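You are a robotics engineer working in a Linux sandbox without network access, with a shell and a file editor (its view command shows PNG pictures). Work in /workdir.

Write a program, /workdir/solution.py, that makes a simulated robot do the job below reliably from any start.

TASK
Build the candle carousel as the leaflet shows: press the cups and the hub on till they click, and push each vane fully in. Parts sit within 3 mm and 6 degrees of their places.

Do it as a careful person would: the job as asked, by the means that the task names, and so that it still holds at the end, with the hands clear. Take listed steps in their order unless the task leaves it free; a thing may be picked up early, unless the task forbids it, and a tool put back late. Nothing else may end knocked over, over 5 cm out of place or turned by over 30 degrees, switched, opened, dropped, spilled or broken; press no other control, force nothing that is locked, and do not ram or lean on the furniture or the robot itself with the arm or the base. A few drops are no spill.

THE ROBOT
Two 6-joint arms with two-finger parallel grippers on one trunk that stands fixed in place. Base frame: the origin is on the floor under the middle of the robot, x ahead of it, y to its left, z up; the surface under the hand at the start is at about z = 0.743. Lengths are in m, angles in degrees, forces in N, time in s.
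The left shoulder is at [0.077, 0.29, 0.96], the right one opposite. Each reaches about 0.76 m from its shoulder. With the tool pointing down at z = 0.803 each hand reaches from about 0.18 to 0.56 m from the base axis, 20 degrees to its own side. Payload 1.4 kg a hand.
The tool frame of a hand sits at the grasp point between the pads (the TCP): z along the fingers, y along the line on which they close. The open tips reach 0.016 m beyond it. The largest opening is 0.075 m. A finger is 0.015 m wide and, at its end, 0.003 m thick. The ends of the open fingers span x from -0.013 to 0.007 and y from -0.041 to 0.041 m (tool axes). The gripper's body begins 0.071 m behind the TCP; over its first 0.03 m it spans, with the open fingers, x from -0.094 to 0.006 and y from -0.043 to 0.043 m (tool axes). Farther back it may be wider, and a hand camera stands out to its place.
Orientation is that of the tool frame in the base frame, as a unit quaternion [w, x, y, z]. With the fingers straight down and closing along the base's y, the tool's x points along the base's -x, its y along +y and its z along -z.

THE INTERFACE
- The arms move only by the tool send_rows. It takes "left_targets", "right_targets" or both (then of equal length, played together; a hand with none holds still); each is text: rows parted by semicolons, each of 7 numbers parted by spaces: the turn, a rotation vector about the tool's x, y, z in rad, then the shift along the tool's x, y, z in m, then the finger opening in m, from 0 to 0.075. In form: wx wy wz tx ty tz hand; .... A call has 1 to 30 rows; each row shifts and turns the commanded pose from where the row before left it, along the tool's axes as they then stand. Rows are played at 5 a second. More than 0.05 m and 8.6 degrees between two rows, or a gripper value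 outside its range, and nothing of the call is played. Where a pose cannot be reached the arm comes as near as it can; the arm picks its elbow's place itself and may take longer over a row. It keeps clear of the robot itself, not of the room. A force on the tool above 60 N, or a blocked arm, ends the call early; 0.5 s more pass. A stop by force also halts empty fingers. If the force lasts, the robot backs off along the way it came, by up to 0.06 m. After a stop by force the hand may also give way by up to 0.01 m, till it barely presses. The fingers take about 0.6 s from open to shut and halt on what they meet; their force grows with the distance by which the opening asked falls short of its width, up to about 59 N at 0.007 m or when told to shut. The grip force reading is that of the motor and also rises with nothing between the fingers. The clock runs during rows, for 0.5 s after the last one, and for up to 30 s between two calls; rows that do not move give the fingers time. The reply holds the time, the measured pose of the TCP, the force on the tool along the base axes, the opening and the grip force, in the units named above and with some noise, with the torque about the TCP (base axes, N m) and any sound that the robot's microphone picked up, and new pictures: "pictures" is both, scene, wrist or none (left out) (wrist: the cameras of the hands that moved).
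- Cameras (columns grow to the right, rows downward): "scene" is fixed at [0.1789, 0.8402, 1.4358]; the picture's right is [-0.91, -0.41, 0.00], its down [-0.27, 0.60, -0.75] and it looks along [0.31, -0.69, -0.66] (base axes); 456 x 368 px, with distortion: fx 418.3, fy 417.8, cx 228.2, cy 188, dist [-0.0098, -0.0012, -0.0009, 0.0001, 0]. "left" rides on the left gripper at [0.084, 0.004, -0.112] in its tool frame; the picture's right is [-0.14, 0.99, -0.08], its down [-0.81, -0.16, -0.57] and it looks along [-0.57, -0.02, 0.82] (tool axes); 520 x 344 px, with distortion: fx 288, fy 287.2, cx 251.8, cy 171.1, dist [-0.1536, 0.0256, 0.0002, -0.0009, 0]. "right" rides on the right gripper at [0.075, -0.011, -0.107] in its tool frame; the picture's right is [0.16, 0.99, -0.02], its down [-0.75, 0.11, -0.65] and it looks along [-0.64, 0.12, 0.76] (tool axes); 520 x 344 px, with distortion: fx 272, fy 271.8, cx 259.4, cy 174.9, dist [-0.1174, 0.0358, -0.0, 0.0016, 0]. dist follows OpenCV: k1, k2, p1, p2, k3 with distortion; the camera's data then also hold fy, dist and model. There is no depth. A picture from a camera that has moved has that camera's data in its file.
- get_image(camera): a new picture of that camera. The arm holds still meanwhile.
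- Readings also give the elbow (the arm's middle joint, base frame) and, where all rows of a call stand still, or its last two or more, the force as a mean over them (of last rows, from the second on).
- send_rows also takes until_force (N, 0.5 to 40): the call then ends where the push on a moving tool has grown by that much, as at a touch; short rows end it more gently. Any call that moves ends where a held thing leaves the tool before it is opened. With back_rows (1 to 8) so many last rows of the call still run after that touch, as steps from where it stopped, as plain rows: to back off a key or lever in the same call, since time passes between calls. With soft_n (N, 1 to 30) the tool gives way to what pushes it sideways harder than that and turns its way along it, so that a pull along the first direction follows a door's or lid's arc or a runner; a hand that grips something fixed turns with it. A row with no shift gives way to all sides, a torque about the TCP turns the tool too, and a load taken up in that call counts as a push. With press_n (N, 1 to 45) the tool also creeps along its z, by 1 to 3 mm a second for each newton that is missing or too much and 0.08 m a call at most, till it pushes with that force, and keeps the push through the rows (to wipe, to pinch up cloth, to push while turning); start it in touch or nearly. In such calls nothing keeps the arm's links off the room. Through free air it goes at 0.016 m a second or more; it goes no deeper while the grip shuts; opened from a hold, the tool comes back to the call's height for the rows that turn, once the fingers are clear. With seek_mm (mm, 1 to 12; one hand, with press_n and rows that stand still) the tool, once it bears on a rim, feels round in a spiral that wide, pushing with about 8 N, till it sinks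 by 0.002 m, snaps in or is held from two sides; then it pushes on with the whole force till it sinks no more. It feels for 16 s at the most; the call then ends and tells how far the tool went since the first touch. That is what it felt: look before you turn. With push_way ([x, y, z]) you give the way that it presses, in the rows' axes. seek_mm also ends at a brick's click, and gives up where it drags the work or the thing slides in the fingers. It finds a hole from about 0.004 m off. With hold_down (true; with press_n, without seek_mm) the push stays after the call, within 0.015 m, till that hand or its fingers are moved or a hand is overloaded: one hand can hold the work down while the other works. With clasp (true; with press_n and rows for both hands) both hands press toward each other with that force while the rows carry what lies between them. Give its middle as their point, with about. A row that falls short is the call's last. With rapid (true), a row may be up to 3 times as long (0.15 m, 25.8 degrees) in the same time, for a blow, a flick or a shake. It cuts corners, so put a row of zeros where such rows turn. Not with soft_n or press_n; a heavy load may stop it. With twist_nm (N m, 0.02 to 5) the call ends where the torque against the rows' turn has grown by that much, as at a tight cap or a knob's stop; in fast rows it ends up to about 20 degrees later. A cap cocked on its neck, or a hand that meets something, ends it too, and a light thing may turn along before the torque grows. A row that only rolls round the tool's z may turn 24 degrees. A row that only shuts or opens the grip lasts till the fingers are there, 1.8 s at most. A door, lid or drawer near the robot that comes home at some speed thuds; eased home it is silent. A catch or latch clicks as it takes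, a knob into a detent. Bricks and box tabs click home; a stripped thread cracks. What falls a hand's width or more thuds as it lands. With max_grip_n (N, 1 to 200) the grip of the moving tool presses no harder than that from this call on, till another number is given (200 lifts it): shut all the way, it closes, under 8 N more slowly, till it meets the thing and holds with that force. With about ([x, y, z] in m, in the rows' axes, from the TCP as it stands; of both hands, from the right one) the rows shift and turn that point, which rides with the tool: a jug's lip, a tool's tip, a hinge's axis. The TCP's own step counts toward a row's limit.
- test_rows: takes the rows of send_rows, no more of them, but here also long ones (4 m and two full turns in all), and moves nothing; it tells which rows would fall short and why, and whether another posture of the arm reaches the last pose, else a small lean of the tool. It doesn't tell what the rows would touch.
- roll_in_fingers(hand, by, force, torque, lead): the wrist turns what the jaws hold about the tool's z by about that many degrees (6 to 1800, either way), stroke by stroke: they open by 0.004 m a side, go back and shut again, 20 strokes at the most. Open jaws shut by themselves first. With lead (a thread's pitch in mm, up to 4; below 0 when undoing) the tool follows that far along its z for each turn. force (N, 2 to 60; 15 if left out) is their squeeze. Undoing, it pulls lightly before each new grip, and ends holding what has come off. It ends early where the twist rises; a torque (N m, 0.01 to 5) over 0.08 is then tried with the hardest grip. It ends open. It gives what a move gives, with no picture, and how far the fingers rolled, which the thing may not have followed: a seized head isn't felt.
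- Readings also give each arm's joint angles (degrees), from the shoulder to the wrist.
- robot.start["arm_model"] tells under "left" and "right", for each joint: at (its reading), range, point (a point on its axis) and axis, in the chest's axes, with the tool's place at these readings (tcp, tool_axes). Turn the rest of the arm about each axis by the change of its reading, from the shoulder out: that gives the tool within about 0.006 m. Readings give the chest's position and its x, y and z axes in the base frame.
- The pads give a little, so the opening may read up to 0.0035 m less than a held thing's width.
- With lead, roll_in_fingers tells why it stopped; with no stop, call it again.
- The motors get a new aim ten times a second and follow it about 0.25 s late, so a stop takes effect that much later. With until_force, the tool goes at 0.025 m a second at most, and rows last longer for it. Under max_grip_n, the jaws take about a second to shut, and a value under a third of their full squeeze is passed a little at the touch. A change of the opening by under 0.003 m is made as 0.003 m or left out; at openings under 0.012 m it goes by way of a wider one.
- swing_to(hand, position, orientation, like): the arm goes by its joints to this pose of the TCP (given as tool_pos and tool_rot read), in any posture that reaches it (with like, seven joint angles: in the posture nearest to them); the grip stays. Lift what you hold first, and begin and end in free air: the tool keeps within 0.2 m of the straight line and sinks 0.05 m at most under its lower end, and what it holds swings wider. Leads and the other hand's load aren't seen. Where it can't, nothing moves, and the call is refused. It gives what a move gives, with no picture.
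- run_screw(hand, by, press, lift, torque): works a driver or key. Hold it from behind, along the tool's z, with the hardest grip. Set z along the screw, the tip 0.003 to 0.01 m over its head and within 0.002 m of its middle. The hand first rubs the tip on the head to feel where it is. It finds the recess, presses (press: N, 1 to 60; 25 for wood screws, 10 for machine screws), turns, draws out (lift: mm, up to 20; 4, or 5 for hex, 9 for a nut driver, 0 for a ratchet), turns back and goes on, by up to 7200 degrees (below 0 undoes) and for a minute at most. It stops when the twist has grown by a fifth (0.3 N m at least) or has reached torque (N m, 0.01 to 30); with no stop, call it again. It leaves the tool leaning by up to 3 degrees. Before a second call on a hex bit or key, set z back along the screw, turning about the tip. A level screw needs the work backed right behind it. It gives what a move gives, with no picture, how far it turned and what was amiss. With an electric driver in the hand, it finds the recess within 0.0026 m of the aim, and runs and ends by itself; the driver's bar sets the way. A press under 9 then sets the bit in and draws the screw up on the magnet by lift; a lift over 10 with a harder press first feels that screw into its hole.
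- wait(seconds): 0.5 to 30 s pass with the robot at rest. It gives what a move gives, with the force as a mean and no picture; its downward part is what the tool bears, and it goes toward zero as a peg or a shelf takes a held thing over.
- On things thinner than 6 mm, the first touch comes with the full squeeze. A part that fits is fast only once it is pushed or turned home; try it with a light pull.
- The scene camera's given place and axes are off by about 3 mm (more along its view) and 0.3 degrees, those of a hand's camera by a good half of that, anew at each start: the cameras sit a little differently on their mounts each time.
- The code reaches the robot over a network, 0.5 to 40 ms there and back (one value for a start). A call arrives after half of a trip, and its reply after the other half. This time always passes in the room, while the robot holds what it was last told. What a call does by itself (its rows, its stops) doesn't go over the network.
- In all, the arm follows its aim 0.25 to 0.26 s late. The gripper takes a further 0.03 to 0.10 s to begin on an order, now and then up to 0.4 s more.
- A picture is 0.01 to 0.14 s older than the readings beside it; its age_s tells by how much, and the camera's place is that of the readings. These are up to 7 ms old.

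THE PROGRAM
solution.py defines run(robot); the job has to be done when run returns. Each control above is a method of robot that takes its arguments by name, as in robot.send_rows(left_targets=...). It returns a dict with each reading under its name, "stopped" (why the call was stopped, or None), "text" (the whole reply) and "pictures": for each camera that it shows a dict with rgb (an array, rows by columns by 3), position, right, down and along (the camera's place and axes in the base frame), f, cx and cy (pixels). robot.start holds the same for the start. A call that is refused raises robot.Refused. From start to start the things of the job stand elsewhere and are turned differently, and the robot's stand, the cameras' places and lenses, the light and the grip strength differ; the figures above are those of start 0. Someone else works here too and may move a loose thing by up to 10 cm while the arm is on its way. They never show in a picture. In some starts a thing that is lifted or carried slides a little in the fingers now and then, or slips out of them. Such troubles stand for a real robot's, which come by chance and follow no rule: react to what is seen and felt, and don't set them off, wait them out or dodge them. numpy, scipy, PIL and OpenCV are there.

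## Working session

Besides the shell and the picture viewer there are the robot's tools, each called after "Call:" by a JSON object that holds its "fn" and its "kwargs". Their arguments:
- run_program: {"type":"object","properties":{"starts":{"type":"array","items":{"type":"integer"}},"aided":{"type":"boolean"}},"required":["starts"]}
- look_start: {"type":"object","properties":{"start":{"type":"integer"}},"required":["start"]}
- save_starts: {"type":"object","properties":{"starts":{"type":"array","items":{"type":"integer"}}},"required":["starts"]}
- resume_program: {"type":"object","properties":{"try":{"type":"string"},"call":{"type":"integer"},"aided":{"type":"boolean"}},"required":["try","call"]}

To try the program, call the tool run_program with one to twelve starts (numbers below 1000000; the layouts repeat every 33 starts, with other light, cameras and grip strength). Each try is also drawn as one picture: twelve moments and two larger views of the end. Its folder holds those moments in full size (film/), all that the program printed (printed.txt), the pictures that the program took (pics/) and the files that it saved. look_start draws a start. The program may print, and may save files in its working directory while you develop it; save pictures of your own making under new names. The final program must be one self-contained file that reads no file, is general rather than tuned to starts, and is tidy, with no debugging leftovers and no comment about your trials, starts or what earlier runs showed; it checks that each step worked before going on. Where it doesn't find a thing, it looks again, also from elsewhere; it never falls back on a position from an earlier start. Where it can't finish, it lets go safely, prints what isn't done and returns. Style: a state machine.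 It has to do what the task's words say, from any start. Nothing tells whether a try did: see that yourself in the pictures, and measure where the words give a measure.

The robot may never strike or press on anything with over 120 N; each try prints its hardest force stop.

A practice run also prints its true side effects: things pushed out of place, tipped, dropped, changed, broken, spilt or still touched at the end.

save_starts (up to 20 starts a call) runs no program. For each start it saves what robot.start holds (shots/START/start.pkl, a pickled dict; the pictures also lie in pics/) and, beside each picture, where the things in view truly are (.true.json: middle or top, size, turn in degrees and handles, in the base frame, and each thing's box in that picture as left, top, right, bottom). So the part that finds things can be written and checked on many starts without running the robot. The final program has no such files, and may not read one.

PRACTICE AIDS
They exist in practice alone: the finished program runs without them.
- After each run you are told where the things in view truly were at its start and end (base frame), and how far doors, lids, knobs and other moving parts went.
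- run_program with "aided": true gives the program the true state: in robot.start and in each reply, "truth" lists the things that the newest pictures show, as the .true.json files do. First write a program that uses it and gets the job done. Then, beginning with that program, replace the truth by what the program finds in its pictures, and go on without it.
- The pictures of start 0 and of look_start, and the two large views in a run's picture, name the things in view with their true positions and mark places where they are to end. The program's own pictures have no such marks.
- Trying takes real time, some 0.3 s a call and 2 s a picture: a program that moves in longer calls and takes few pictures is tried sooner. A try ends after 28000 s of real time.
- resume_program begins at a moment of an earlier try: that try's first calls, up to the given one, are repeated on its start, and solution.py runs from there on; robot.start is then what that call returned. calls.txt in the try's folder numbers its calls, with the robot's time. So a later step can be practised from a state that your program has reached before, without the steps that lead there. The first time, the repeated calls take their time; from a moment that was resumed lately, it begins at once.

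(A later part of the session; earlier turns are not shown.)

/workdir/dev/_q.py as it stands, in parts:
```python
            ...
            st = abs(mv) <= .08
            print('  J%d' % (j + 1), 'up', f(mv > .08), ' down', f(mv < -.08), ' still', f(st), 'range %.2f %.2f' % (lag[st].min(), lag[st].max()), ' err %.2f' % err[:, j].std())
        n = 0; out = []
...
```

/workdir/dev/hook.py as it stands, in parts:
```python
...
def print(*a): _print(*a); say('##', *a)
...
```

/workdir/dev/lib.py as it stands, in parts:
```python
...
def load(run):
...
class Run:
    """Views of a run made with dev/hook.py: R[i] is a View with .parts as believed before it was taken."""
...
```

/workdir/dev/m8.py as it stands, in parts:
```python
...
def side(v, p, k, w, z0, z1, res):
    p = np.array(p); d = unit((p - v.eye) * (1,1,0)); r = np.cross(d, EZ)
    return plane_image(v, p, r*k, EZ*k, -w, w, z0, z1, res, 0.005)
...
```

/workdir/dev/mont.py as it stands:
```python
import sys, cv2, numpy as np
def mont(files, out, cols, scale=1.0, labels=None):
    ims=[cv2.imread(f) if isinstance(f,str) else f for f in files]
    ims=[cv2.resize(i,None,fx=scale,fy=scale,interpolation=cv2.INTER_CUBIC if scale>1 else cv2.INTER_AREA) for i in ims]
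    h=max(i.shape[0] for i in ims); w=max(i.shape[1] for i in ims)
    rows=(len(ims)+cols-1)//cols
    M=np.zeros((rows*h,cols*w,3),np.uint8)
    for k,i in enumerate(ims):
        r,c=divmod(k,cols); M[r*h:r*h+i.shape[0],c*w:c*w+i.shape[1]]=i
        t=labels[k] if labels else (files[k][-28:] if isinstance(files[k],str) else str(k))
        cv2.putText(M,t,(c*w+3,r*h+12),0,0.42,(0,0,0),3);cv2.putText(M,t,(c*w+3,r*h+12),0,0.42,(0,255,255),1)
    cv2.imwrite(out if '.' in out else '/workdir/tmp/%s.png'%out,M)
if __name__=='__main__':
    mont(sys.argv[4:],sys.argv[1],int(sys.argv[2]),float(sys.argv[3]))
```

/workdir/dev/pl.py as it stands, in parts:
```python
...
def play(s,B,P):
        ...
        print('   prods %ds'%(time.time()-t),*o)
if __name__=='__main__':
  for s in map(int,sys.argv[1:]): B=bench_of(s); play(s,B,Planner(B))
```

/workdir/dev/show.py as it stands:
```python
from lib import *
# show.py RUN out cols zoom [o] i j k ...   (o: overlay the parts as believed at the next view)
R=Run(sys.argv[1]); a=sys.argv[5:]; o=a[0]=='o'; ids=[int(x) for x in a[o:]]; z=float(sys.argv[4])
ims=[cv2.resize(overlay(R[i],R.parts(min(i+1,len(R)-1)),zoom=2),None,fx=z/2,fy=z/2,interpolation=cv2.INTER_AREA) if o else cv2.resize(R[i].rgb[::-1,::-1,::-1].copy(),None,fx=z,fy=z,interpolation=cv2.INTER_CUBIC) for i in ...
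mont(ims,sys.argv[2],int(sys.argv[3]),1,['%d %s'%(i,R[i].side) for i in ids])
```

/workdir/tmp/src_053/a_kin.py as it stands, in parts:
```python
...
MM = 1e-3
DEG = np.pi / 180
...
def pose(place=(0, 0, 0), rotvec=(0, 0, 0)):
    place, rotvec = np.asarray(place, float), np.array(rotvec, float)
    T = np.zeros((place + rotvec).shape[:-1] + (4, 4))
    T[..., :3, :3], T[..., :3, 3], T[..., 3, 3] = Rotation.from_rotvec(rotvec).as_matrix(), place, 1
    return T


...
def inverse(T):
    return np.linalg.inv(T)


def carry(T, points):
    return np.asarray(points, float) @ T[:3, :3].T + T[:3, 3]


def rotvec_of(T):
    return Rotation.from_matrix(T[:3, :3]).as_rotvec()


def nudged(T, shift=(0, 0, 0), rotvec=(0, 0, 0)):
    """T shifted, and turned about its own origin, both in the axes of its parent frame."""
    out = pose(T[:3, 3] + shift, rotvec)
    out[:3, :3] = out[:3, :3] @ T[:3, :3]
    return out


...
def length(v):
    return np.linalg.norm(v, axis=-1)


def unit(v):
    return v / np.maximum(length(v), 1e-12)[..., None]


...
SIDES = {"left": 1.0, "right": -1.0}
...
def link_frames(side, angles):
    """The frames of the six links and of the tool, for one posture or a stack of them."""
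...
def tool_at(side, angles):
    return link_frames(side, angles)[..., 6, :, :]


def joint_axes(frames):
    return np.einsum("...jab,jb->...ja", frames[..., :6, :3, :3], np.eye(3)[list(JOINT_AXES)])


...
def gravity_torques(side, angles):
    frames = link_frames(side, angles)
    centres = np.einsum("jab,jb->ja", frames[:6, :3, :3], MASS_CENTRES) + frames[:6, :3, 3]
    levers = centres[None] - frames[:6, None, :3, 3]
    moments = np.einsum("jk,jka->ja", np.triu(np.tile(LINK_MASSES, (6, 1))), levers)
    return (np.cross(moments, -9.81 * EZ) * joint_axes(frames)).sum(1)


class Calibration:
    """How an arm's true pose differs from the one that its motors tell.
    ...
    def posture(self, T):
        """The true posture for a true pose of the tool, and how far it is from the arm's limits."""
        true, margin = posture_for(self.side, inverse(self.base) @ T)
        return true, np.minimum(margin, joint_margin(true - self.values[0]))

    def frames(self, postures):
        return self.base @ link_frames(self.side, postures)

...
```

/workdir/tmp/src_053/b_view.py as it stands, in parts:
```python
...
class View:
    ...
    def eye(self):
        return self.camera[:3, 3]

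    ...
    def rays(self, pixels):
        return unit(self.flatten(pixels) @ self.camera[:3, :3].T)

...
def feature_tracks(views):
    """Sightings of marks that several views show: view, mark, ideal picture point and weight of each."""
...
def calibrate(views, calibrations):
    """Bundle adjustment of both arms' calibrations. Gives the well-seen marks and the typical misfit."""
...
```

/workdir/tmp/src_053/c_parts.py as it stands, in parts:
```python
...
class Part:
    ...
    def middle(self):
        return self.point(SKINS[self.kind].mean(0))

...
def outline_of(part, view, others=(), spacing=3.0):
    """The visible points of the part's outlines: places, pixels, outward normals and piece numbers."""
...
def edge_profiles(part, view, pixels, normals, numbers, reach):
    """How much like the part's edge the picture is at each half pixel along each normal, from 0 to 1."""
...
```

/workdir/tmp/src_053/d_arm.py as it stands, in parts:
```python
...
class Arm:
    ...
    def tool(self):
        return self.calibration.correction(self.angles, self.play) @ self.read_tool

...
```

```bash
cd /workdir/dev && cat > ve.py <<'E'
from lib import *
# ve.py RUN side i0 i1: camera error of each view against the believed loose parts (as joint errors)
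def view_error(v, P):
    best=None
    parts=[p for p in P if length(p.middle()-v.tool[:3,3])>0.04 or p.kind=='foot']
    F=v.calibration.frames(v.calibration.posture(v.tool)[0]); ax=joint_axes(F); out=[]
    for a in np.arange(-2.4,2.5,0.3):
        w=copy.copy(v); M=pose(F[3,:3,3],ax[3]*a*DEG)@pose(-F[3,:3,3]); w.camera=M@v.camera; s=n=0
        for p in parts:
            pts,px,nr,nu=outline_of(p,w,[])
            if len(px)>10: e=edge_profiles(p,w,px,nr,nu,1); s+=e.max(1).sum(); n+=len(px)
        out.append((s/(n+10),a))
    return max(out), out[8][0]
if __name__=='__main__':
  R=Run(sys.argv[1]); print((R.cals[sys.argv[2]].values/Calibration.UNITS)[:4])
  for i in range(int(sys.argv[3]),int(sys.argv[4])):
    if R.meta[i]['side']!=sys.argv[2]: continue
    v=R[i]; (s,a),s0=view_error(v,R.parts(max(i,28)))
    print(i,(v.angles/DEG).round(0),'tq4 %.3f %.3f'%(gravity_torques(v.side,v.angles)[3],gravity_torques(v.side,v.angles+v.calibration.values[0])[3]),'play %.0f'%v.play[3],'J4 err %.1f'%a,'%.2f %.2f'%(s,s0))
E
OMP_NUM_THREADS=1 python3 ve.py 053_start109 left 0 125 | cut -c1-120
```

```text
[[-0.15  0.16  0.52  5.94  1.66  1.25]
 [ 0.    0.04  0.08  0.35  0.29  0.41]
 [ 0.   -0.   -0.    0.26  0.13  0.14]
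 [ 0.18  0.07 -0.01 -0.02  0.02 -0.01]]
0 [-30. -25.  34.  40. -10.  30.] tq4 1.273 1.136 play -1 J4 err -0.0 0.71 0.71
1 [-35.   4.   5.  69.  -5. -10.] tq4 0.541 0.351 play 0 J4 err -0.0 0.80 0.80
2 [-45.  24.  -5.  64.  10.  20.] tq4 0.399 0.207 play -1 J4 err 0.3 0.72 0.72
3 [-50.  29. -20.  75.  35. -70.] tq4 0.377 0.194 play 1 J4 err 0.3 0.82 0.82
4 [-35.   4.  19.  65.  20. -70.] tq4 0.260 0.067 play -1 J4 err -0.0 0.80 0.80
5 [-30. -16.  19.  70.  25. -70.] tq4 0.680 0.499 play 1 J4 err -0.0 0.84 0.84
6 [  0. -21.  29.  70. -35. -75.] tq4 0.524 0.349 play 1 J4 err -0.0 0.73 0.73
7 [  0.   4.  -0.  69. -10.  10.] tq4 0.679 0.496 play -1 J4 err -0.0 0.82 0.82
8 [-5. -1. 19. 75. 30. 35.] tq4 0.111 -0.073 play 1 J4 err -0.3 0.84 0.81
9 [ 10. -21.  14.  75.   0.  55.] tq4 0.827 0.650 play -0 J4 err -0.0 0.82 0.82
10 [ 25. -21.  30.  64. -20.  75.] tq4 0.683 0.503 play -1 J4 err -0.0 0.81 0.81
11 [ 50.   9.  -0.  70. -35.  50.] tq4 0.524 0.348 play 1 J4 err 0.3 0.80 0.80
12 [ 40.  -0.   4.  76. -25. -15.] tq4 0.494 0.311 play 1 J4 err -0.0 0.88 0.88
13 [ 30. -11.  45.  20.  10. -45.] tq4 1.177 1.026 play -1 J4 err -0.0 0.88 0.88
28 [-29.  23.   6.  33.  -1.  -4.] tq4 0.960 0.791 play -1 J4 err -0.0 0.72 0.72
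29 [-29.  22.  24.   9.   3. -11.] tq4 1.151 0.997 play -0 J4 err -0.0 0.66 0.66
30 [-29.  27.  24.   4.   3. -11.] tq4 1.163 1.011 play -1 J4 err -0.0 0.57 0.57
31 [-29.  21.  25.   8. -11.  13.] tq4 1.141 0.991 play 1 J4 err -0.3 0.66 0.66
32 [ -47.   52.  -26.   70.   36. -112.] tq4 0.075 -0.108 play 1 J4 err 0.9 0.56 0.39
33 [-50.  46. -28.  44.  -1.  -5.] tq4 0.966 0.797 play -1 J4 err 0.3 0.41 0.37
34 [-49.  42.  -6.  18.  -0.  -5.] tq4 1.167 1.016 play -1 J4 err -0.0 0.64 0.64
35 [-49.  47.  -8.  15.  -1.  -5.] tq4 1.174 1.023 play -1 J4 err 0.3 0.55 0.53
36 [-49.  43. -18.  28.  -1.  -5.] tq4 1.177 1.027 play 1 J4 err 0.3 0.55 0.51
37 [-20.  13.  35.   9. -16.  25.] tq4 1.077 0.923 play 0 J4 err -0.6 0.53 0.39
39 [-19.  16.  36.   6. -17.  25.] tq4 1.056 0.901 play 1 J4 err -0.3 0.57 0.57
41 [-20.  17.  36.   5. -16.  24.] tq4 1.060 0.904 play -1 J4 err -0.3 0.59 0.57
43 [-21.  19.  34.   8. -14.  24.] tq4 1.012 0.851 play -0 J4 err -0.3 0.60 0.55
45 [-19.  11.  36.  13. -14.  25.] tq4 1.023 0.863 play 1 J4 err -0.3 0.60 0.54
46 [-50.   5.  32.  25.  -1.  -6.] tq4 0.966 0.797 play 1 J4 err -0.0 0.62 0.62
47 [-48.  11.  39.  11.  -1.  -5.] tq4 0.989 0.822 play -1 J4 err 0.3 0.61 0.60
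48 [-48.  17.  39.   5.  -1.  -5.] tq4 0.980 0.812 play -1 J4 err 0.3 0.59 0.56
49 [-48.   8.  30.  23.  -1.  -5.] tq4 0.987 0.820 play 0 J4 err 0.3 0.61 0.59
50 [-42.  22.  19.  21.  -4.   5.] tq4 0.951 0.782 play -1 J4 err -0.0 0.66 0.66
52 [-42.  25.  21.  17.  -5.   5.] tq4 0.955 0.787 play -1 J4 err -0.0 0.66 0.66
54 [-42.  27.  21.  16.  -6.   5.] tq4 0.935 0.766 play 1 J4 err -0.0 0.64 0.64
56 [-43.  21.  21.  22.  -4.   5.] tq4 0.925 0.754 play 1 J4 err -0.0 0.65 0.65
57 [-54.  21.  13.  29.  -1.  -5.] tq4 0.954 0.785 play 1 J4 err -0.0 0.67 0.67
58 [-52.  33.   6.  31.  -1.  -9.] tq4 0.785 0.605 play 1 J4 err -0.0 0.65 0.65
59 [-52.  37.   6.  26.  -1.  -9.] tq4 0.785 0.605 play -1 J4 err -0.0 0.66 0.66
60 [-52.  32.  -2.  40.  -1.  -8.] tq4 0.772 0.591 play 1 J4 err 0.3 0.65 0.64
61 [-37.  59. -44.  56.  -4.  11.] tq4 0.749 0.568 play 1 J4 err 2.4 0.23 0.15
63 [-37.  59. -40.  51.  -4.  10.] tq4 0.760 0.579 play -1 J4 err 1.2 0.20 0.17
65 [-37.  59. -38.  49.  -4.  10.] tq4 0.765 0.585 play 1 J4 err 1.8 0.21 0.18
67 [-37.  60. -39.  50.  -4.  10.] tq4 0.758 0.577 play 1 J4 err 1.8 0.23 0.19
69 [-38.  59. -38.  49.  -4.  10.] tq4 0.763 0.583 play 1 J4 err 1.8 0.23 0.19
71 [-38.  57. -40.  54.  -3.   9.] tq4 0.744 0.562 play 1 J4 err 2.1 0.26 0.16
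78 [ 20. -12.   9.  59.  -2.  -1.] tq4 1.125 0.970 play -1 J4 err -0.0 0.88 0.88
79 [-39.  58. -42.  57.  -8.  38.] tq4 0.684 0.501 play -1 J4 err 2.4 0.23 0.17
81 [-39.  62. -43.  55.  -8.  37.] tq4 0.679 0.495 play -0 J4 err 2.4 0.23 0.18
83 [-39.  64. -46.  56.  -8.  37.] tq4 0.677 0.493 play 1 J4 err 2.4 0.21 0.18
85 [-38.  62. -42.  54.  -9.  37.] tq4 0.688 0.505 play -0 J4 err 2.1 0.22 0.19
87 [-38.  60. -38.  51.  -9.  37.] tq4 0.716 0.534 play -1 J4 err 1.8 0.23 0.20
89 [-38.  58. -41.  56.  -9.  37.] tq4 0.707 0.525 play 1 J4 err 2.1 0.23 0.17
91 [-38.  62. -46.  57.  -9.  37.] tq4 0.675 0.491 play 1 J4 err 2.4 0.21 0.19
93 [-39.  65. -48.  58.  -8.  37.] tq4 0.663 0.479 play 1 J4 err 0.6 0.20 0.19
95 [-38.  66. -51.  60.  -9.  37.] tq4 0.635 0.450 play 1 J4 err 0.6 0.21 0.19
97 [-38.  65. -49.  59.  -9.  38.] tq4 0.639 0.453 play 1 J4 err 1.8 0.21 0.19
99 [-38.  67. -59.  67.  -9.  38.] tq4 0.624 0.438 play 1 J4 err 1.8 0.20 0.17
100 [-56.  45. -12.  40.  -2.  -6.] tq4 0.692 0.508 play -1 J4 err -0.0 0.68 0.68
101 [-56.  43. -11.  41.  -2.  -6.] tq4 0.683 0.499 play 1 J4 err -0.3 0.67 0.66
102 [-40.  47. -19.  66. -41. 107.] tq4 0.120 -0.063 play 1 J4 err 1.8 0.32 0.18
114 [-40.  10.  45. -22.   1.  -5.] tq4 1.534 1.437 play -0 J4 err -0.0 0.49 0.49
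116 [-40.  10.  45. -22.   1.  -5.] tq4 1.534 1.437 play -0 J4 err -0.0 0.51 0.51
118 [-40.  10.  45. -22.   1.  -5.] tq4 1.534 1.437 play -0 J4 err -0.0 0.51 0.51
120 [-56.  45. -27.  44.  -1.  -5.] tq4 0.970 0.802 play -1 J4 err 0.6 0.44 0.36
121 [-53.  50. -23.  36. -10.  19.] tq4 0.953 0.786 play -1 J4 err 0.3 0.30 0.29
```

```bash
cd /workdir/dev && cat > _t.py <<'E'
from lib import *
R=Run('053_start109'); C=[R.cals[k] for k in SIDES]; ids=list(range(28))+[32,33,37,61,69,79,95,99,102,114,120,121,62,64]
V=[R[i] for i in ids]; b=[c.values.copy() for c in C]; cam=[v.camera for v in V]
t=time.time(); m,e=calibrate(V,C); print(len(m),e,time.time()-t)
for c,x in zip(C,b): print(np.c_[x/Calibration.UNITS,c.values/Calibration.UNITS])
for i,v,c in zip(ids,V,cam):
    if i>27 or i%5==0: print(i,v.side,(v.camera-c)[:3,3]*1000,rotvec_of(v.camera@inverse(c))/DEG)
E
OMP_NUM_THREADS=1 python3 _t.py; OMP_NUM_THREADS=1 python3 show.py 053_start109 a 2 1.4 o 61 62 69 70
```

```text
487 0.9899839656018476 5.986003875732422
[[-0.15  0.16  0.52  5.94  1.66  1.25 -0.2   0.24 -0.09  6.36  1.6   1.31]
 [ 0.    0.04  0.08  0.35  0.29  0.41  0.    0.04  0.11  0.36  0.28  0.4 ]
 [ 0.   -0.   -0.    0.26  0.13  0.14  0.   -0.   -0.    0.24  0.17  0.11]
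 [ 0.18  0.07 -0.01 -0.02  0.02 -0.01  0.14  0.03 -0.01  0.01  0.01 -0.02]
 [ 1.41  0.36 -2.53  0.23 -0.85 -0.    1.52  0.21 -1.67  0.23 -0.83  0.04]
 [ 3.44  1.06 -2.33 -0.15  0.05 -0.01  4.65 -0.06 -3.   -0.29  0.08 -0.07]]
[[ 0.19  0.25  0.4  -1.13 -0.66 -0.58  0.22  0.33  0.02 -0.78 -0.67 -0.63]
 [ 0.    0.04  0.04  0.3   0.32  0.4   0.    0.04  0.04  0.26  0.24  0.4 ]
 [ 0.   -0.    0.    0.26  0.1   0.05  0.    0.    0.    0.26  0.1   0.04]
 [ 0.14 -0.    0.03 -0.    0.03  0.01  0.16  0.    0.02  0.    0.04  0.  ]
 [ 1.19 -0.36 -3.67 -0.25 -1.35  0.07  1.08 -0.21 -4.53 -0.28 -1.37  0.09]
 [ 1.5   2.05  0.02  0.06  0.16  0.05  1.16  2.04 -0.38  0.03  0.17  0.09]]
0 left [-0.08  1.57 -0.36] [-0.11  0.04 -0.09]
5 left [-2.5   0.49 -0.39] [-0.   -0.08  0.01]
10 left [-0.4   1.87 -0.39] [-0.18  0.02  0.  ]
15 right [-0.83  0.15 -0.54] [-0.04 -0.07  0.09]
20 right [-0.48 -0.14 -0.46] [-0.02 -0.05  0.1 ]
25 right [ 0.01  0.28 -0.39] [-0.04 -0.02  0.11]
32 left [-2.39 -0.54 -1.4 ] [ 0.08  0.01 -0.01]
33 left [-0.68  1.49 -0.62] [-0.11  0.01 -0.06]
37 left [ 0.71  1.43 -0.99] [-0.14 -0.04  0.01]
61 left [-0.32  1.96 -1.08] [-0.11  0.03  0.03]
69 left [-0.43  1.52 -0.84] [-0.14 -0.   -0.02]
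79 left [ 0.19  1.21 -1.05] [-0.09  0.12 -0.04]
95 left [ 0.38  1.72 -1.15] [-0.12  0.08  0.05]
99 left [ 0.2   1.61 -1.16] [-0.12  0.08  0.01]
102 left [ 1.11 -0.8  -1.58] [-0.07  0.19  0.03]
114 left [ 0.28  0.64 -1.6 ] [-0.08  0.01 -0.07]
120 left [-0.58  1.49 -1.06] [-0.04  0.07 -0.05]
121 left [ 0.5   1.42 -1.23] [-0.04  0.11  0.02]
62 right [ 0.71  0.35 -1.15] [-0.02 -0.07  0.06]
64 right [ 0.71  0.35 -1.15] [-0.02 -0.07  0.06]
```

View /workdir/tmp/a.png

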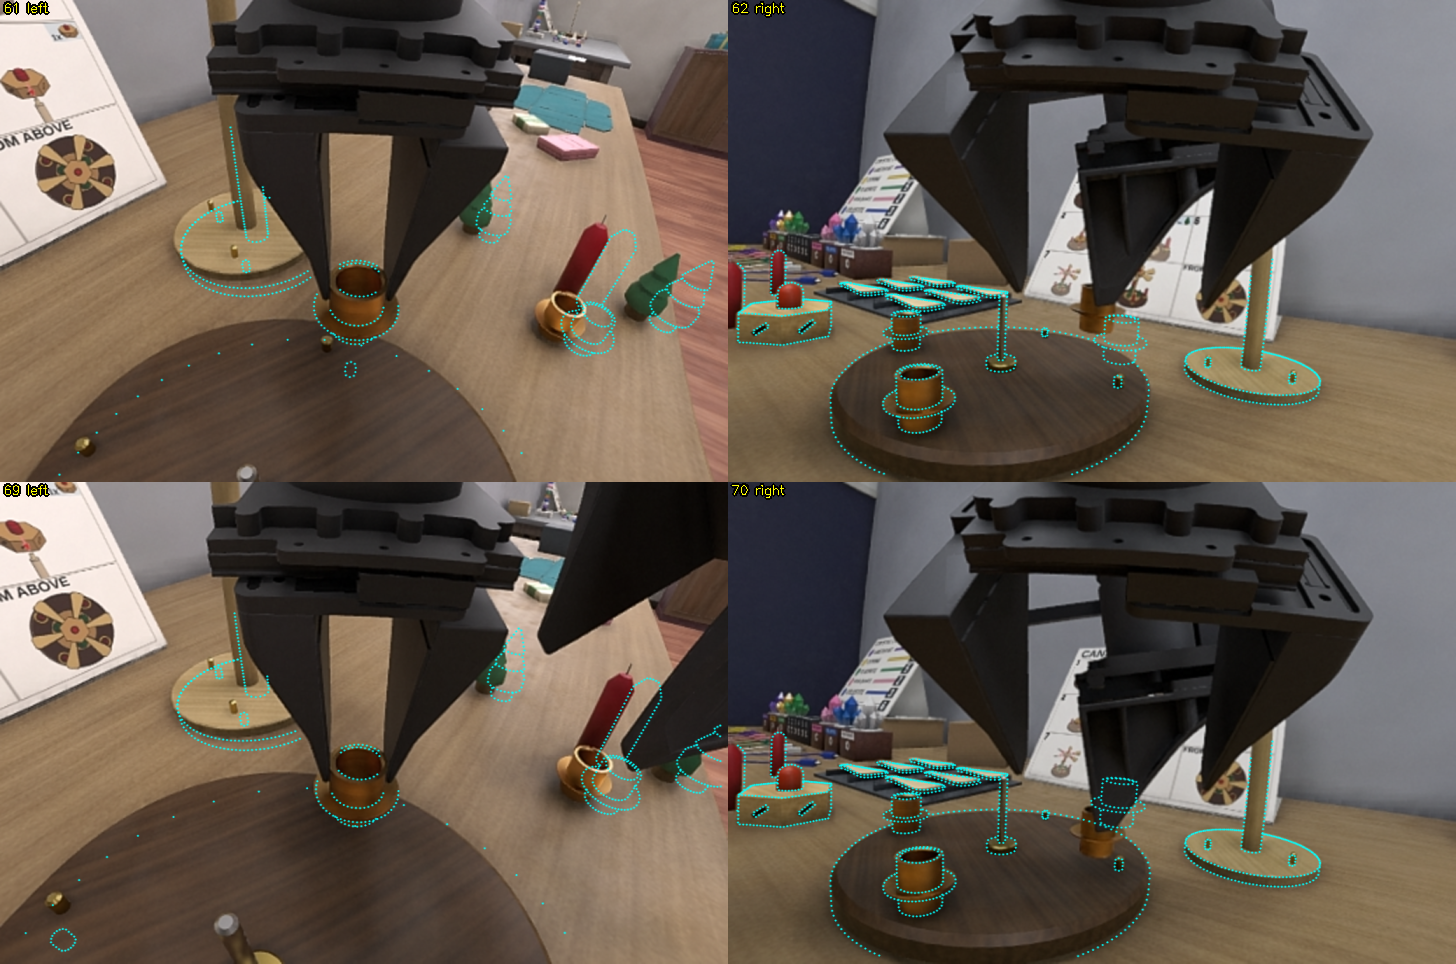

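```bash
cd /workdir/dev && cat > pnp.py <<'E'
from lib import *
from scipy.optimize import least_squares
# pnp.py RUN i j k: pose error of these views against the marks of the tour
def errors(R, ids, extra=()):
    base=list(range(28))+list(extra); V=[R[i] for i in base+ids]; owner,mark,flat,weight=feature_tracks(V); n=len(base)
    cams=np.array([v.camera for v in V])[owner]; rays=unit(np.einsum('nij,nj->ni',cams[:,:3,:3],flat)); A=np.eye(3)*1.000001-rays[:,:,None]*rays[:,None]; M={}
    for m in np.unique(mark):
        k=(mark==m)&(owner<n)
        if k.sum()>=2:
            X=np.linalg.solve(A[k].sum(0),(A[k]@cams[k,:3,3:]).sum(0))[:,0]; d=X-cams[k,:3,3]
            if length(unit(d)-rays[k]).max()<0.006 and np.linalg.eigvalsh(A[k].sum(0))[0]>0.01: M[m]=X
    for j,i in enumerate(ids):
        k=(owner==n+j)&np.isin(mark,list(M)); v=V[n+j]
        if k.sum()<6: yield i,v,None,k.sum(),0; continue
        X=np.array([M[m] for m in mark[k]]); c=v.tool[:3,3]
        def res(x):
            L=carry(inverse(pose(c+x[:3]*MM,x[3:]*DEG)@pose(-c)@v.camera),X); return np.r_[((L[:,:2]/L[:,2:]-flat[k,:2])*280).ravel(),x*0.01]
        x=np.zeros(6)
        for s in (10,3,1): r=least_squares(res,x,loss='cauchy',f_scale=s); x=r.x
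        yield i,v,x,k.sum(),np.median(abs(r.fun))
if __name__=='__main__':
    R=Run(sys.argv[1])
    for i,v,x,n,e in errors(R,[int(a) for a in sys.argv[2:]]): print(i,v.side[0],(v.angles/DEG).round(0),'model',((v.tool-v.read_tool)[:3,3]*1000).round(1),'err',x if x is None else x.round(1),n,'%.1f'%e)
E
OMP_NUM_THREADS=1 python3 pnp.py 053_start109 28 32 33 34 36 37 50 57 60 61 63 69 71 78 79 95 99 100 102 120 121; grep -n "" ../runs/053_start109/calls.txt | sed -n 246,252p | cut -c1-200
```

```text
28 l [-29.  23.   6.  33.  -1.  -4.] model [  3.6  16.8 -16.6] err [ 0.9 -0.6 -0.1  0.  -0.  -0.2] 63 0.3
32 l [ -47.   52.  -26.   70.   36. -112.] model [11.2 21.2 -6.1] err [-5.6  0.9  0.2 -0.1  0.1  0.2] 54 0.3
33 l [-50.  46. -28.  44.  -1.  -5.] model [ 13.5  24.5 -21.3] err [-18.8   2.7   2.8  -0.2  -0.9  -0.4] 12 0.6
34 l [-49.  42.  -6.  18.  -0.  -5.] model [ 10.6  22.6 -25.2] err [-1.2 -1.2  4.7 -0.1  0.5  0.1] 10 0.2
36 l [-49.  43. -18.  28.  -1.  -5.] model [ 10.9  21.7 -26.1] err [-4.4  1.3  0.9 -0.  -0.   0.2] 16 0.4
37 l [-20.  13.  35.   9. -16.  25.] model [  0.7  10.5 -19.7] err [ 3.8  0.5 -1.1 -0.2 -0.2  0.2] 90 0.3
50 l [-42.  22.  19.  21.  -4.   5.] model [  7.7  21.2 -17. ] err [ 20.5  69.1 -22.1  -6.9  -1.8 -10. ] 37 0.8
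57 l [-54.  21.  13.  29.  -1.  -5.] model [ 14.8  26.  -18.5] err [ 1.  -0.1 -3.7 -0.  -0.1 -0.2] 20 0.4
60 l [-52.  32.  -2.  40.  -1.  -8.] model [ 11.8  24.5 -15.9] err [ 1.9  0.5 -1.6 -0.2 -0.1  0. ] 31 0.5
61 l [-37.  59. -44.  56.  -4.  11.] model [  5.8  18.  -14.3] err [-16.    2.6  -1.7  -0.2   0.    0.3] 26 0.4
63 l [-37.  59. -40.  51.  -4.  10.] model [  7.7  20.9 -14.5] err [-38.4  46.3  61.3  -2.1   9.3  -6.4] 23 0.6
69 l [-38.  59. -38.  49.  -4.  10.] model [  7.1  20.7 -15. ] err [-44.4  63.4  80.8  -3.1  11.9  -8.5] 20 0.6
71 l [-38.  57. -40.  54.  -3.   9.] model [  7.1  20.3 -15.1] err [-35.8  61.7  90.7  -2.   13.   -7.9] 25 0.8
78 l [ 20. -12.   9.  59.  -2.  -1.] model [ -1.1 -11.1 -19.3] err [-1.3 -0.3 -0.4  0.1 -0.2 -0. ] 113 0.2
79 l [-39.  58. -42.  57.  -8.  38.] model [  8.7  20.9 -13.7] err [ -8.8  13.  -11.1  -6.8   0.4  -3.1] 7 0.1
95 l [-38.  66. -51.  60.  -9.  37.] model [  6.4  18.3 -13. ] err None 5 0.0
99 l [-38.  67. -59.  67.  -9.  38.] model [  7.8  19.  -12.8] err None 4 0.0
100 l [-56.  45. -12.  40.  -2.  -6.] model [ 16.2  27.7 -15.1] err [-55.5 -36.7  96.1   3.5   9.2   8.7] 7 0.2
102 l [-40.  47. -19.  66. -41. 107.] model [  8.3  17.2 -11.5] err None 0 0.0
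120 l [-56.  45. -27.  44.  -1.  -5.] model [ 16.5  25.7 -20.9] err [-5.4  2.1 -0.4  0.1 -0.  -0.2] 14 0.3
121 l [-53.  50. -23.  36. -10.  19.] model [ 12.8  23.8 -20.9] err None 3 0.0
246:246 308.4 s send_rows
247:247 308.4 s get_image
248:248 312.1 s send_rows
249:249 312.8 s send_rows
250:250 312.9 s get_image
251:251 319.4 s send_rows
252:252 320.2 s send_rows
```

```bash
cd /workdir/dev && cat > _t.py <<'E'
from lib import *
R=Run('053_start109'); c=R.cals['left']; drift=tool_at('left',[c.HOME,c.HOME+c.values[0]])[:,:3,3]; d=drift[0]-drift[1]; print(d*1000)
for i,e in ((60,1.9),(34,-1.2),(36,-4.4),(32,-5.6),(120,-5.4),(33,-9),(61,-16)):
    v=R[i]; F=link_frames('left',v.angles); ax=joint_axes(F); J=np.r_[np.cross(ax,F[6,:3,3]-F[:6,:3,3]).T,ax.T]; dq=np.linalg.solve(J,np.r_[d,0,0,0]); s=1+e*MM/d[0]
    print(i,dq/DEG,'%.2f'%s,'max %.1f norm %.1f'%(s*abs(dq).max()/DEG,s*length(dq)/DEG))
print(json.load(open(R.files[61+len(R.files)-len(R.meta)].replace('.png','.json'))))
E
OMP_NUM_THREADS=1 python3 _t.py
```

```text
[26.83 -5.19 -3.73]
60 [ 2.42  4.7  -6.53  1.85 -0.83  2.27] 1.07 max 7.0 norm 9.6
34 [ 2.03  4.92 -7.73  2.82 -1.21  1.64] 0.96 max 7.4 norm 9.6
36 [ 1.96  5.57 -8.76  3.21 -1.18  1.57] 0.84 max 7.3 norm 9.4
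32 [ 1.97  5.83 -9.9   2.67  0.2   2.41] 0.79 max 7.8 norm 9.7
120 [ 2.25  5.58 -8.88  3.35 -1.05  1.99] 0.80 max 7.1 norm 9.2
33 [  2.01   6.18 -10.     3.85  -0.93   1.78] 0.66 max 6.6 norm 8.4
61 [  1.32   9.98 -18.08   8.19  -0.44   1.25] 0.40 max 7.3 norm 9.0
{'position': [0.4133, 0.0691, 0.9262], 'right': [0.7788, 0.6248, -0.0559], 'down': [0.3356, -0.3397, 0.8786], 'along': [0.53, -0.703, -0.4743], 'f': 260.9, 'cx': 267.4, 'cy': 174.5, 'fy': 260.6, 'dist': [-0.1888, 0.0565, 0.0005, -0.0001, 0], 'model': 'radial', 'age_s': 0.02}
```

```bash
cd /workdir/dev; cat > _t.py <<'E'
from lib import *
for run in sorted(glob.glob('/workdir/runs/048*')+glob.glob('/workdir/runs/053*')+glob.glob('/workdir/runs/03[5-8]*')):
  try: R=Run(run.split('/')[-1]); assert R.S
  except Exception as e: continue
  for side in SIDES:
    c=R.cals[side]; drift=tool_at(side,[c.HOME,c.HOME+c.values[0]])[:,:3,3]; d=drift[0]-drift[1]; o=[]
    for i,m in enumerate(R.meta):
        if m['side']!=side: continue
        F=link_frames(side,m['angles']); ax=joint_axes(F); J=np.r_[np.cross(ax,F[6,:3,3]-F[:6,:3,3]).T,ax.T]; dq=np.linalg.solve(J,np.r_[d,0,0,0]); o.append((round(abs(dq).max()/DEG,1),i,round(m['angles'][2]/DEG)))
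    o.sort(reverse=True)
    if length(d)>12*MM: print(run[-12:],side[0],(d*1000).round(0),len([x for x in o if x[0]>7.3]),*['%d:%.1f(%d)'%(i,a,j) for a,i,j in o[:15:3]])
E
OMP_NUM_THREADS=1 python3 _t.py
```

```text
/035_start44 l [-17.   9.   9.] 54 226:15.1(-51) 275:13.1(-46) 273:11.9(-41) 233:11.5(-44) 234:11.1(-42)
/036_start68 l [12.  2.  0.] 18 283:16.2(-58) 321:9.8(-48) 274:8.6(-43) 271:8.4(-43) 400:7.9(-37)
048_start100 r [-16.   2.   1.] 8 82:14.4(-53) 142:9.7(-43) 76:7.4(-47) 87:7.0(-42) 79:6.5(-24)
048_start101 l [13.  2.  0.] 17 111:11.9(-49) 119:11.5(-48) 106:10.9(-46) 100:10.9(-46) 342:9.9(-46)
048_start102 r [-23.   2.   3.] 51 340:17.9(-43) 60:12.1(-35) 71:11.4(-32) 62:11.1(-31) 77:10.8(-32)
048_start103 l [-13.   2.   5.] 0 139:7.0(-34) 53:5.3(-21) 347:4.5(-13) 85:4.5(70) 183:4.4(-12)
048_start105 r [17.  8.  0.] 10 42:9.5(-27) 91:7.5(74) 85:7.5(74) 44:7.4(-8) 155:7.1(-21)
048_start106 l [-18.   2.   1.] 25 144:14.0(-48) 34:10.9(-37) 265:10.1(-30) 275:9.4(-30) 264:9.1(-26)
053_start109 l [27. -5. -4.] 66 99:32.8(-59) 93:21.5(-48) 81:18.1(-43) 79:17.1(-42) 67:16.2(-39)
053_start110 l [-16.   8.   7.] 4 46:12.3(-41) 49:8.1(-28) 138:5.9(-20) 139:5.4(-29) 112:4.5(-21)
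053_start110 r [12. -2.  2.] 0 142:6.2(-28) 52:4.0(-32) 144:3.9(-31) 129:3.4(0) 20:3.4(-1)
```

```bash
cd /workdir/dev && cat > _t.py <<'E'
from lib import *
def scan(v,P,d):
    parts=[p for p in P if length(p.middle()-v.tool[:3,3])>0.07 or p.kind=='foot']; out=[]
    for a in np.arange(0,1.31,0.05):
        w=copy.copy(v); w.camera=nudged(v.camera,(a-1)*d); s=n=0
        for p in parts:
            pts,px,nr,nu=outline_of(p,w,[])
            if len(px)>10: e=edge_profiles(p,w,px,nr,nu,1); s+=e.mean(1).sum(); n+=len(px)
        out.append((s/(n+10),a))
    return max(out),out[20][0]
for run,side in [('035_start44','left'),('036_start68','left'),('048_start100','right'),('048_start101','left'),('048_start102','right'),('048_start105','right'),('048_start106','left'),('053_start109','left'),('048_start99','left'),('048_start104','left')]:
    R=Run(run); c=R.cals[side]; drift=tool_at(side,[c.HOME,c.HOME+c.values[0]])[:,:3,3]; d=drift[0]-drift[1]; o=[]
    for i,m in enumerate(R.meta):
        if m['side']!=side or i<28: continue
        F=link_frames(side,m['angles']); ax=joint_axes(F); J=np.r_[np.cross(ax,F[6,:3,3]-F[:6,:3,3]).T,ax.T]; dq=np.linalg.solve(J,np.r_[d,0,0,0]); o.append((round(abs(dq).max()/DEG,1),i,round(m['angles'][2]/DEG),length(dq)/DEG))
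    o.sort(reverse=True); print(run,(d*1000).round(0),(c.values[0]/DEG).round(1))
    for a,i,j,n in o[:18:3]:
        (sc,s),s1=scan(R[i],R.parts(i),d); print('   %d J3 %d max %.1f s %.2f -> %.1f norm %.1f (%.2f vs %.2f)'%(i,j,a,s,s*a,s*n,sc,s1))
E
OMP_NUM_THREADS=1 python3 _t.py
```

```text
035_start44 [-17.   9.   9.] [ 0.5  0.7  0.9 -4.9 -3.  -2.9]
   226 J3 -51 max 15.1 s 1.00 -> 15.1 norm 18.7 (0.60 vs 0.60)
   275 J3 -46 max 13.1 s 0.90 -> 11.8 norm 14.6 (0.59 vs 0.55)
   273 J3 -41 max 11.9 s 0.95 -> 11.3 norm 14.0 (0.75 vs 0.71)
   233 J3 -44 max 11.5 s 1.05 -> 12.1 norm 15.0 (0.77 vs 0.76)
   234 J3 -42 max 11.1 s 1.05 -> 11.7 norm 14.5 (0.67 vs 0.66)
   213 J3 -39 max 10.7 s 1.05 -> 11.2 norm 14.1 (0.68 vs 0.67)
036_start68 [12.  2.  0.] [-0.1  0.7  0.1  2.7 -0.8  0.4]
   283 J3 -58 max 16.2 s 0.35 -> 5.7 norm 6.9 (0.46 vs 0.10)
   321 J3 -48 max 9.8 s 0.65 -> 6.4 norm 7.8 (0.50 vs 0.26)
   274 J3 -43 max 8.6 s 0.80 -> 6.9 norm 8.4 (0.43 vs 0.35)
   271 J3 -43 max 8.4 s 0.75 -> 6.3 norm 7.7 (0.42 vs 0.26)
   400 J3 -37 max 7.9 s 0.00 -> 0.0 norm 0.0 (0.05 vs 0.00)
   403 J3 -41 max 7.5 s 1.05 -> 7.9 norm 9.5 (0.60 vs 0.55)
048_start100 [-16.   2.   1.] [-0.2 -0.2 -0.1 -3.6  0.7 -4.4]
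   82 J3 -53 max 14.4 s 1.05 -> 15.1 norm 18.5 (0.55 vs 0.55)
   142 J3 -43 max 9.7 s 1.05 -> 10.2 norm 12.6 (0.61 vs 0.59)
   76 J3 -47 max 7.4 s 1.15 -> 8.5 norm 10.9 (0.68 vs 0.62)
   87 J3 -42 max 7.0 s 1.00 -> 7.0 norm 8.6 (0.48 vs 0.48)
   79 J3 -24 max 6.5 s 1.05 -> 6.8 norm 8.5 (0.63 vs 0.62)
   85 J3 -39 max 6.3 s 1.00 -> 6.3 norm 7.7 (0.47 vs 0.47)
048_start101 [13.  2.  0.] [ 0.1  0.4  0.4  2.7 -0.9  0.4]
   111 J3 -49 max 11.9 s 0.35 -> 4.2 norm 5.3 (0.40 vs 0.27)
   119 J3 -48 max 11.5 s 0.35 -> 4.0 norm 5.1 (0.37 vs 0.31)
   106 J3 -46 max 10.9 s 0.45 -> 4.9 norm 6.2 (0.40 vs 0.34)
   100 J3 -46 max 10.9 s 0.40 -> 4.4 norm 5.6 (0.45 vs 0.28)
   342 J3 -46 max 9.9 s 0.90 -> 8.9 norm 11.5 (0.41 vs 0.35)
   441 J3 -51 max 9.0 s 0.60 -> 5.4 norm 6.7 (0.22 vs 0.16)
048_start102 [-23.   2.   3.] [-0.2 -0.5  0.4 -5.9  0.2 -2.2]
   340 J3 -43 max 17.9 s 0.60 -> 10.7 norm 13.5 (0.28 vs 0.21)
   60 J3 -35 max 12.1 s 0.95 -> 11.5 norm 14.1 (0.47 vs 0.42)
   71 J3 -32 max 11.4 s 0.95 -> 10.8 norm 13.3 (0.45 vs 0.44)
   62 J3 -31 max 11.1 s 1.00 -> 11.1 norm 13.7 (0.45 vs 0.45)
   77 J3 -32 max 10.8 s 1.05 -> 11.3 norm 14.0 (0.53 vs 0.52)
   293 J3 -22 max 10.2 s 0.95 -> 9.7 norm 12.1 (0.32 vs 0.32)
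048_start105 [17.  8.  0.] [ 0.2 -0.1  1.   3.1 -1.9 -4.8]
   42 J3 -27 max 9.5 s 0.85 -> 8.1 norm 9.9 (0.68 vs 0.58)
   91 J3 74 max 7.5 s 1.15 -> 8.6 norm 13.0 (0.34 vs 0.32)
   85 J3 74 max 7.5 s 1.10 -> 8.2 norm 12.4 (0.38 vs 0.36)
   44 J3 -8 max 7.4 s 1.05 -> 7.8 norm 9.6 (0.57 vs 0.57)
   155 J3 -21 max 7.1 s 0.90 -> 6.4 norm 7.9 (0.48 vs 0.47)
   62 J3 1 max 6.6 s 1.05 -> 6.9 norm 8.5 (0.54 vs 0.53)
048_start106 [-18.   2.   1.] [-0.  -0.3  0.  -4.3 -0.3 -1.6]
   144 J3 -48 max 14.0 s 0.45 -> 6.3 norm 7.7 (0.42 vs 0.08)
   34 J3 -37 max 10.9 s 0.85 -> 9.3 norm 11.6 (0.44 vs 0.36)
   265 J3 -30 max 10.1 s 0.90 -> 9.1 norm 11.1 (0.66 vs 0.55)
   275 J3 -30 max 9.4 s 1.00 -> 9.4 norm 11.5 (0.28 vs 0.28)
   264 J3 -26 max 9.1 s 0.95 -> 8.6 norm 10.6 (0.71 vs 0.67)
   274 J3 -24 max 8.7 s 1.00 -> 8.7 norm 10.6 (0.71 vs 0.71)
053_start109 [27. -5. -4.] [-0.2  0.2  0.5  5.9  1.7  1.2]
   99 J3 -59 max 32.8 s 0.05 -> 1.6 norm 2.0 (0.38 vs 0.11)
   93 J3 -48 max 21.5 s 0.20 -> 4.3 norm 5.3 (0.42 vs 0.12)
   81 J3 -43 max 18.1 s 0.25 -> 4.5 norm 5.6 (0.45 vs 0.12)
   79 J3 -42 max 17.1 s 0.25 -> 4.3 norm 5.3 (0.46 vs 0.11)
   67 J3 -39 max 16.2 s 0.35 -> 5.7 norm 7.0 (0.42 vs 0.13)
   69 J3 -38 max 15.7 s 0.35 -> 5.5 norm 6.8 (0.43 vs 0.13)
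048_start99 [-3.  3.  3.] [ 0.   0.6  0.1 -0.8  0.  -4.2]
   219 J3 -57 max 4.3 s 0.40 -> 1.7 norm 2.1 (0.58 vs 0.37)
   69 J3 -50 max 3.5 s 1.30 -> 4.5 norm 5.6 (0.00 vs 0.00)
   390 J3 -46 max 3.1 s 0.90 -> 2.8 norm 3.4 (0.67 vs 0.66)
   286 J3 -43 max 2.9 s 0.00 -> 0.0 norm 0.0 (0.09 vs 0.05)
   68 J3 -35 max 2.5 s 1.30 -> 3.2 norm 4.1 (0.00 vs 0.00)
   287 J3 -41 max 2.4 s 0.85 -> 2.0 norm 2.6 (0.25 vs 0.24)
048_start104 [ 6. -3.  1.] [-0.2  0.5  0.1  1.4  0.6  2.9]
   92 J3 -58 max 8.6 s 1.30 -> 11.2 norm 13.6 (0.55 vs 0.44)
   312 J3 -54 max 6.6 s 1.05 -> 6.9 norm 8.5 (0.74 vs 0.73)
   385 J3 -45 max 5.8 s 0.60 -> 3.5 norm 4.3 (0.68 vs 0.52)
   400 J3 -45 max 5.4 s 0.90 -> 4.9 norm 6.1 (0.70 vs 0.68)
   388 J3 -44 max 5.2 s 0.90 -> 4.7 norm 5.9 (0.73 vs 0.71)
   249 J3 -38 max 4.7 s 1.00 -> 4.7 norm 5.8 (0.58 vs 0.58)
```

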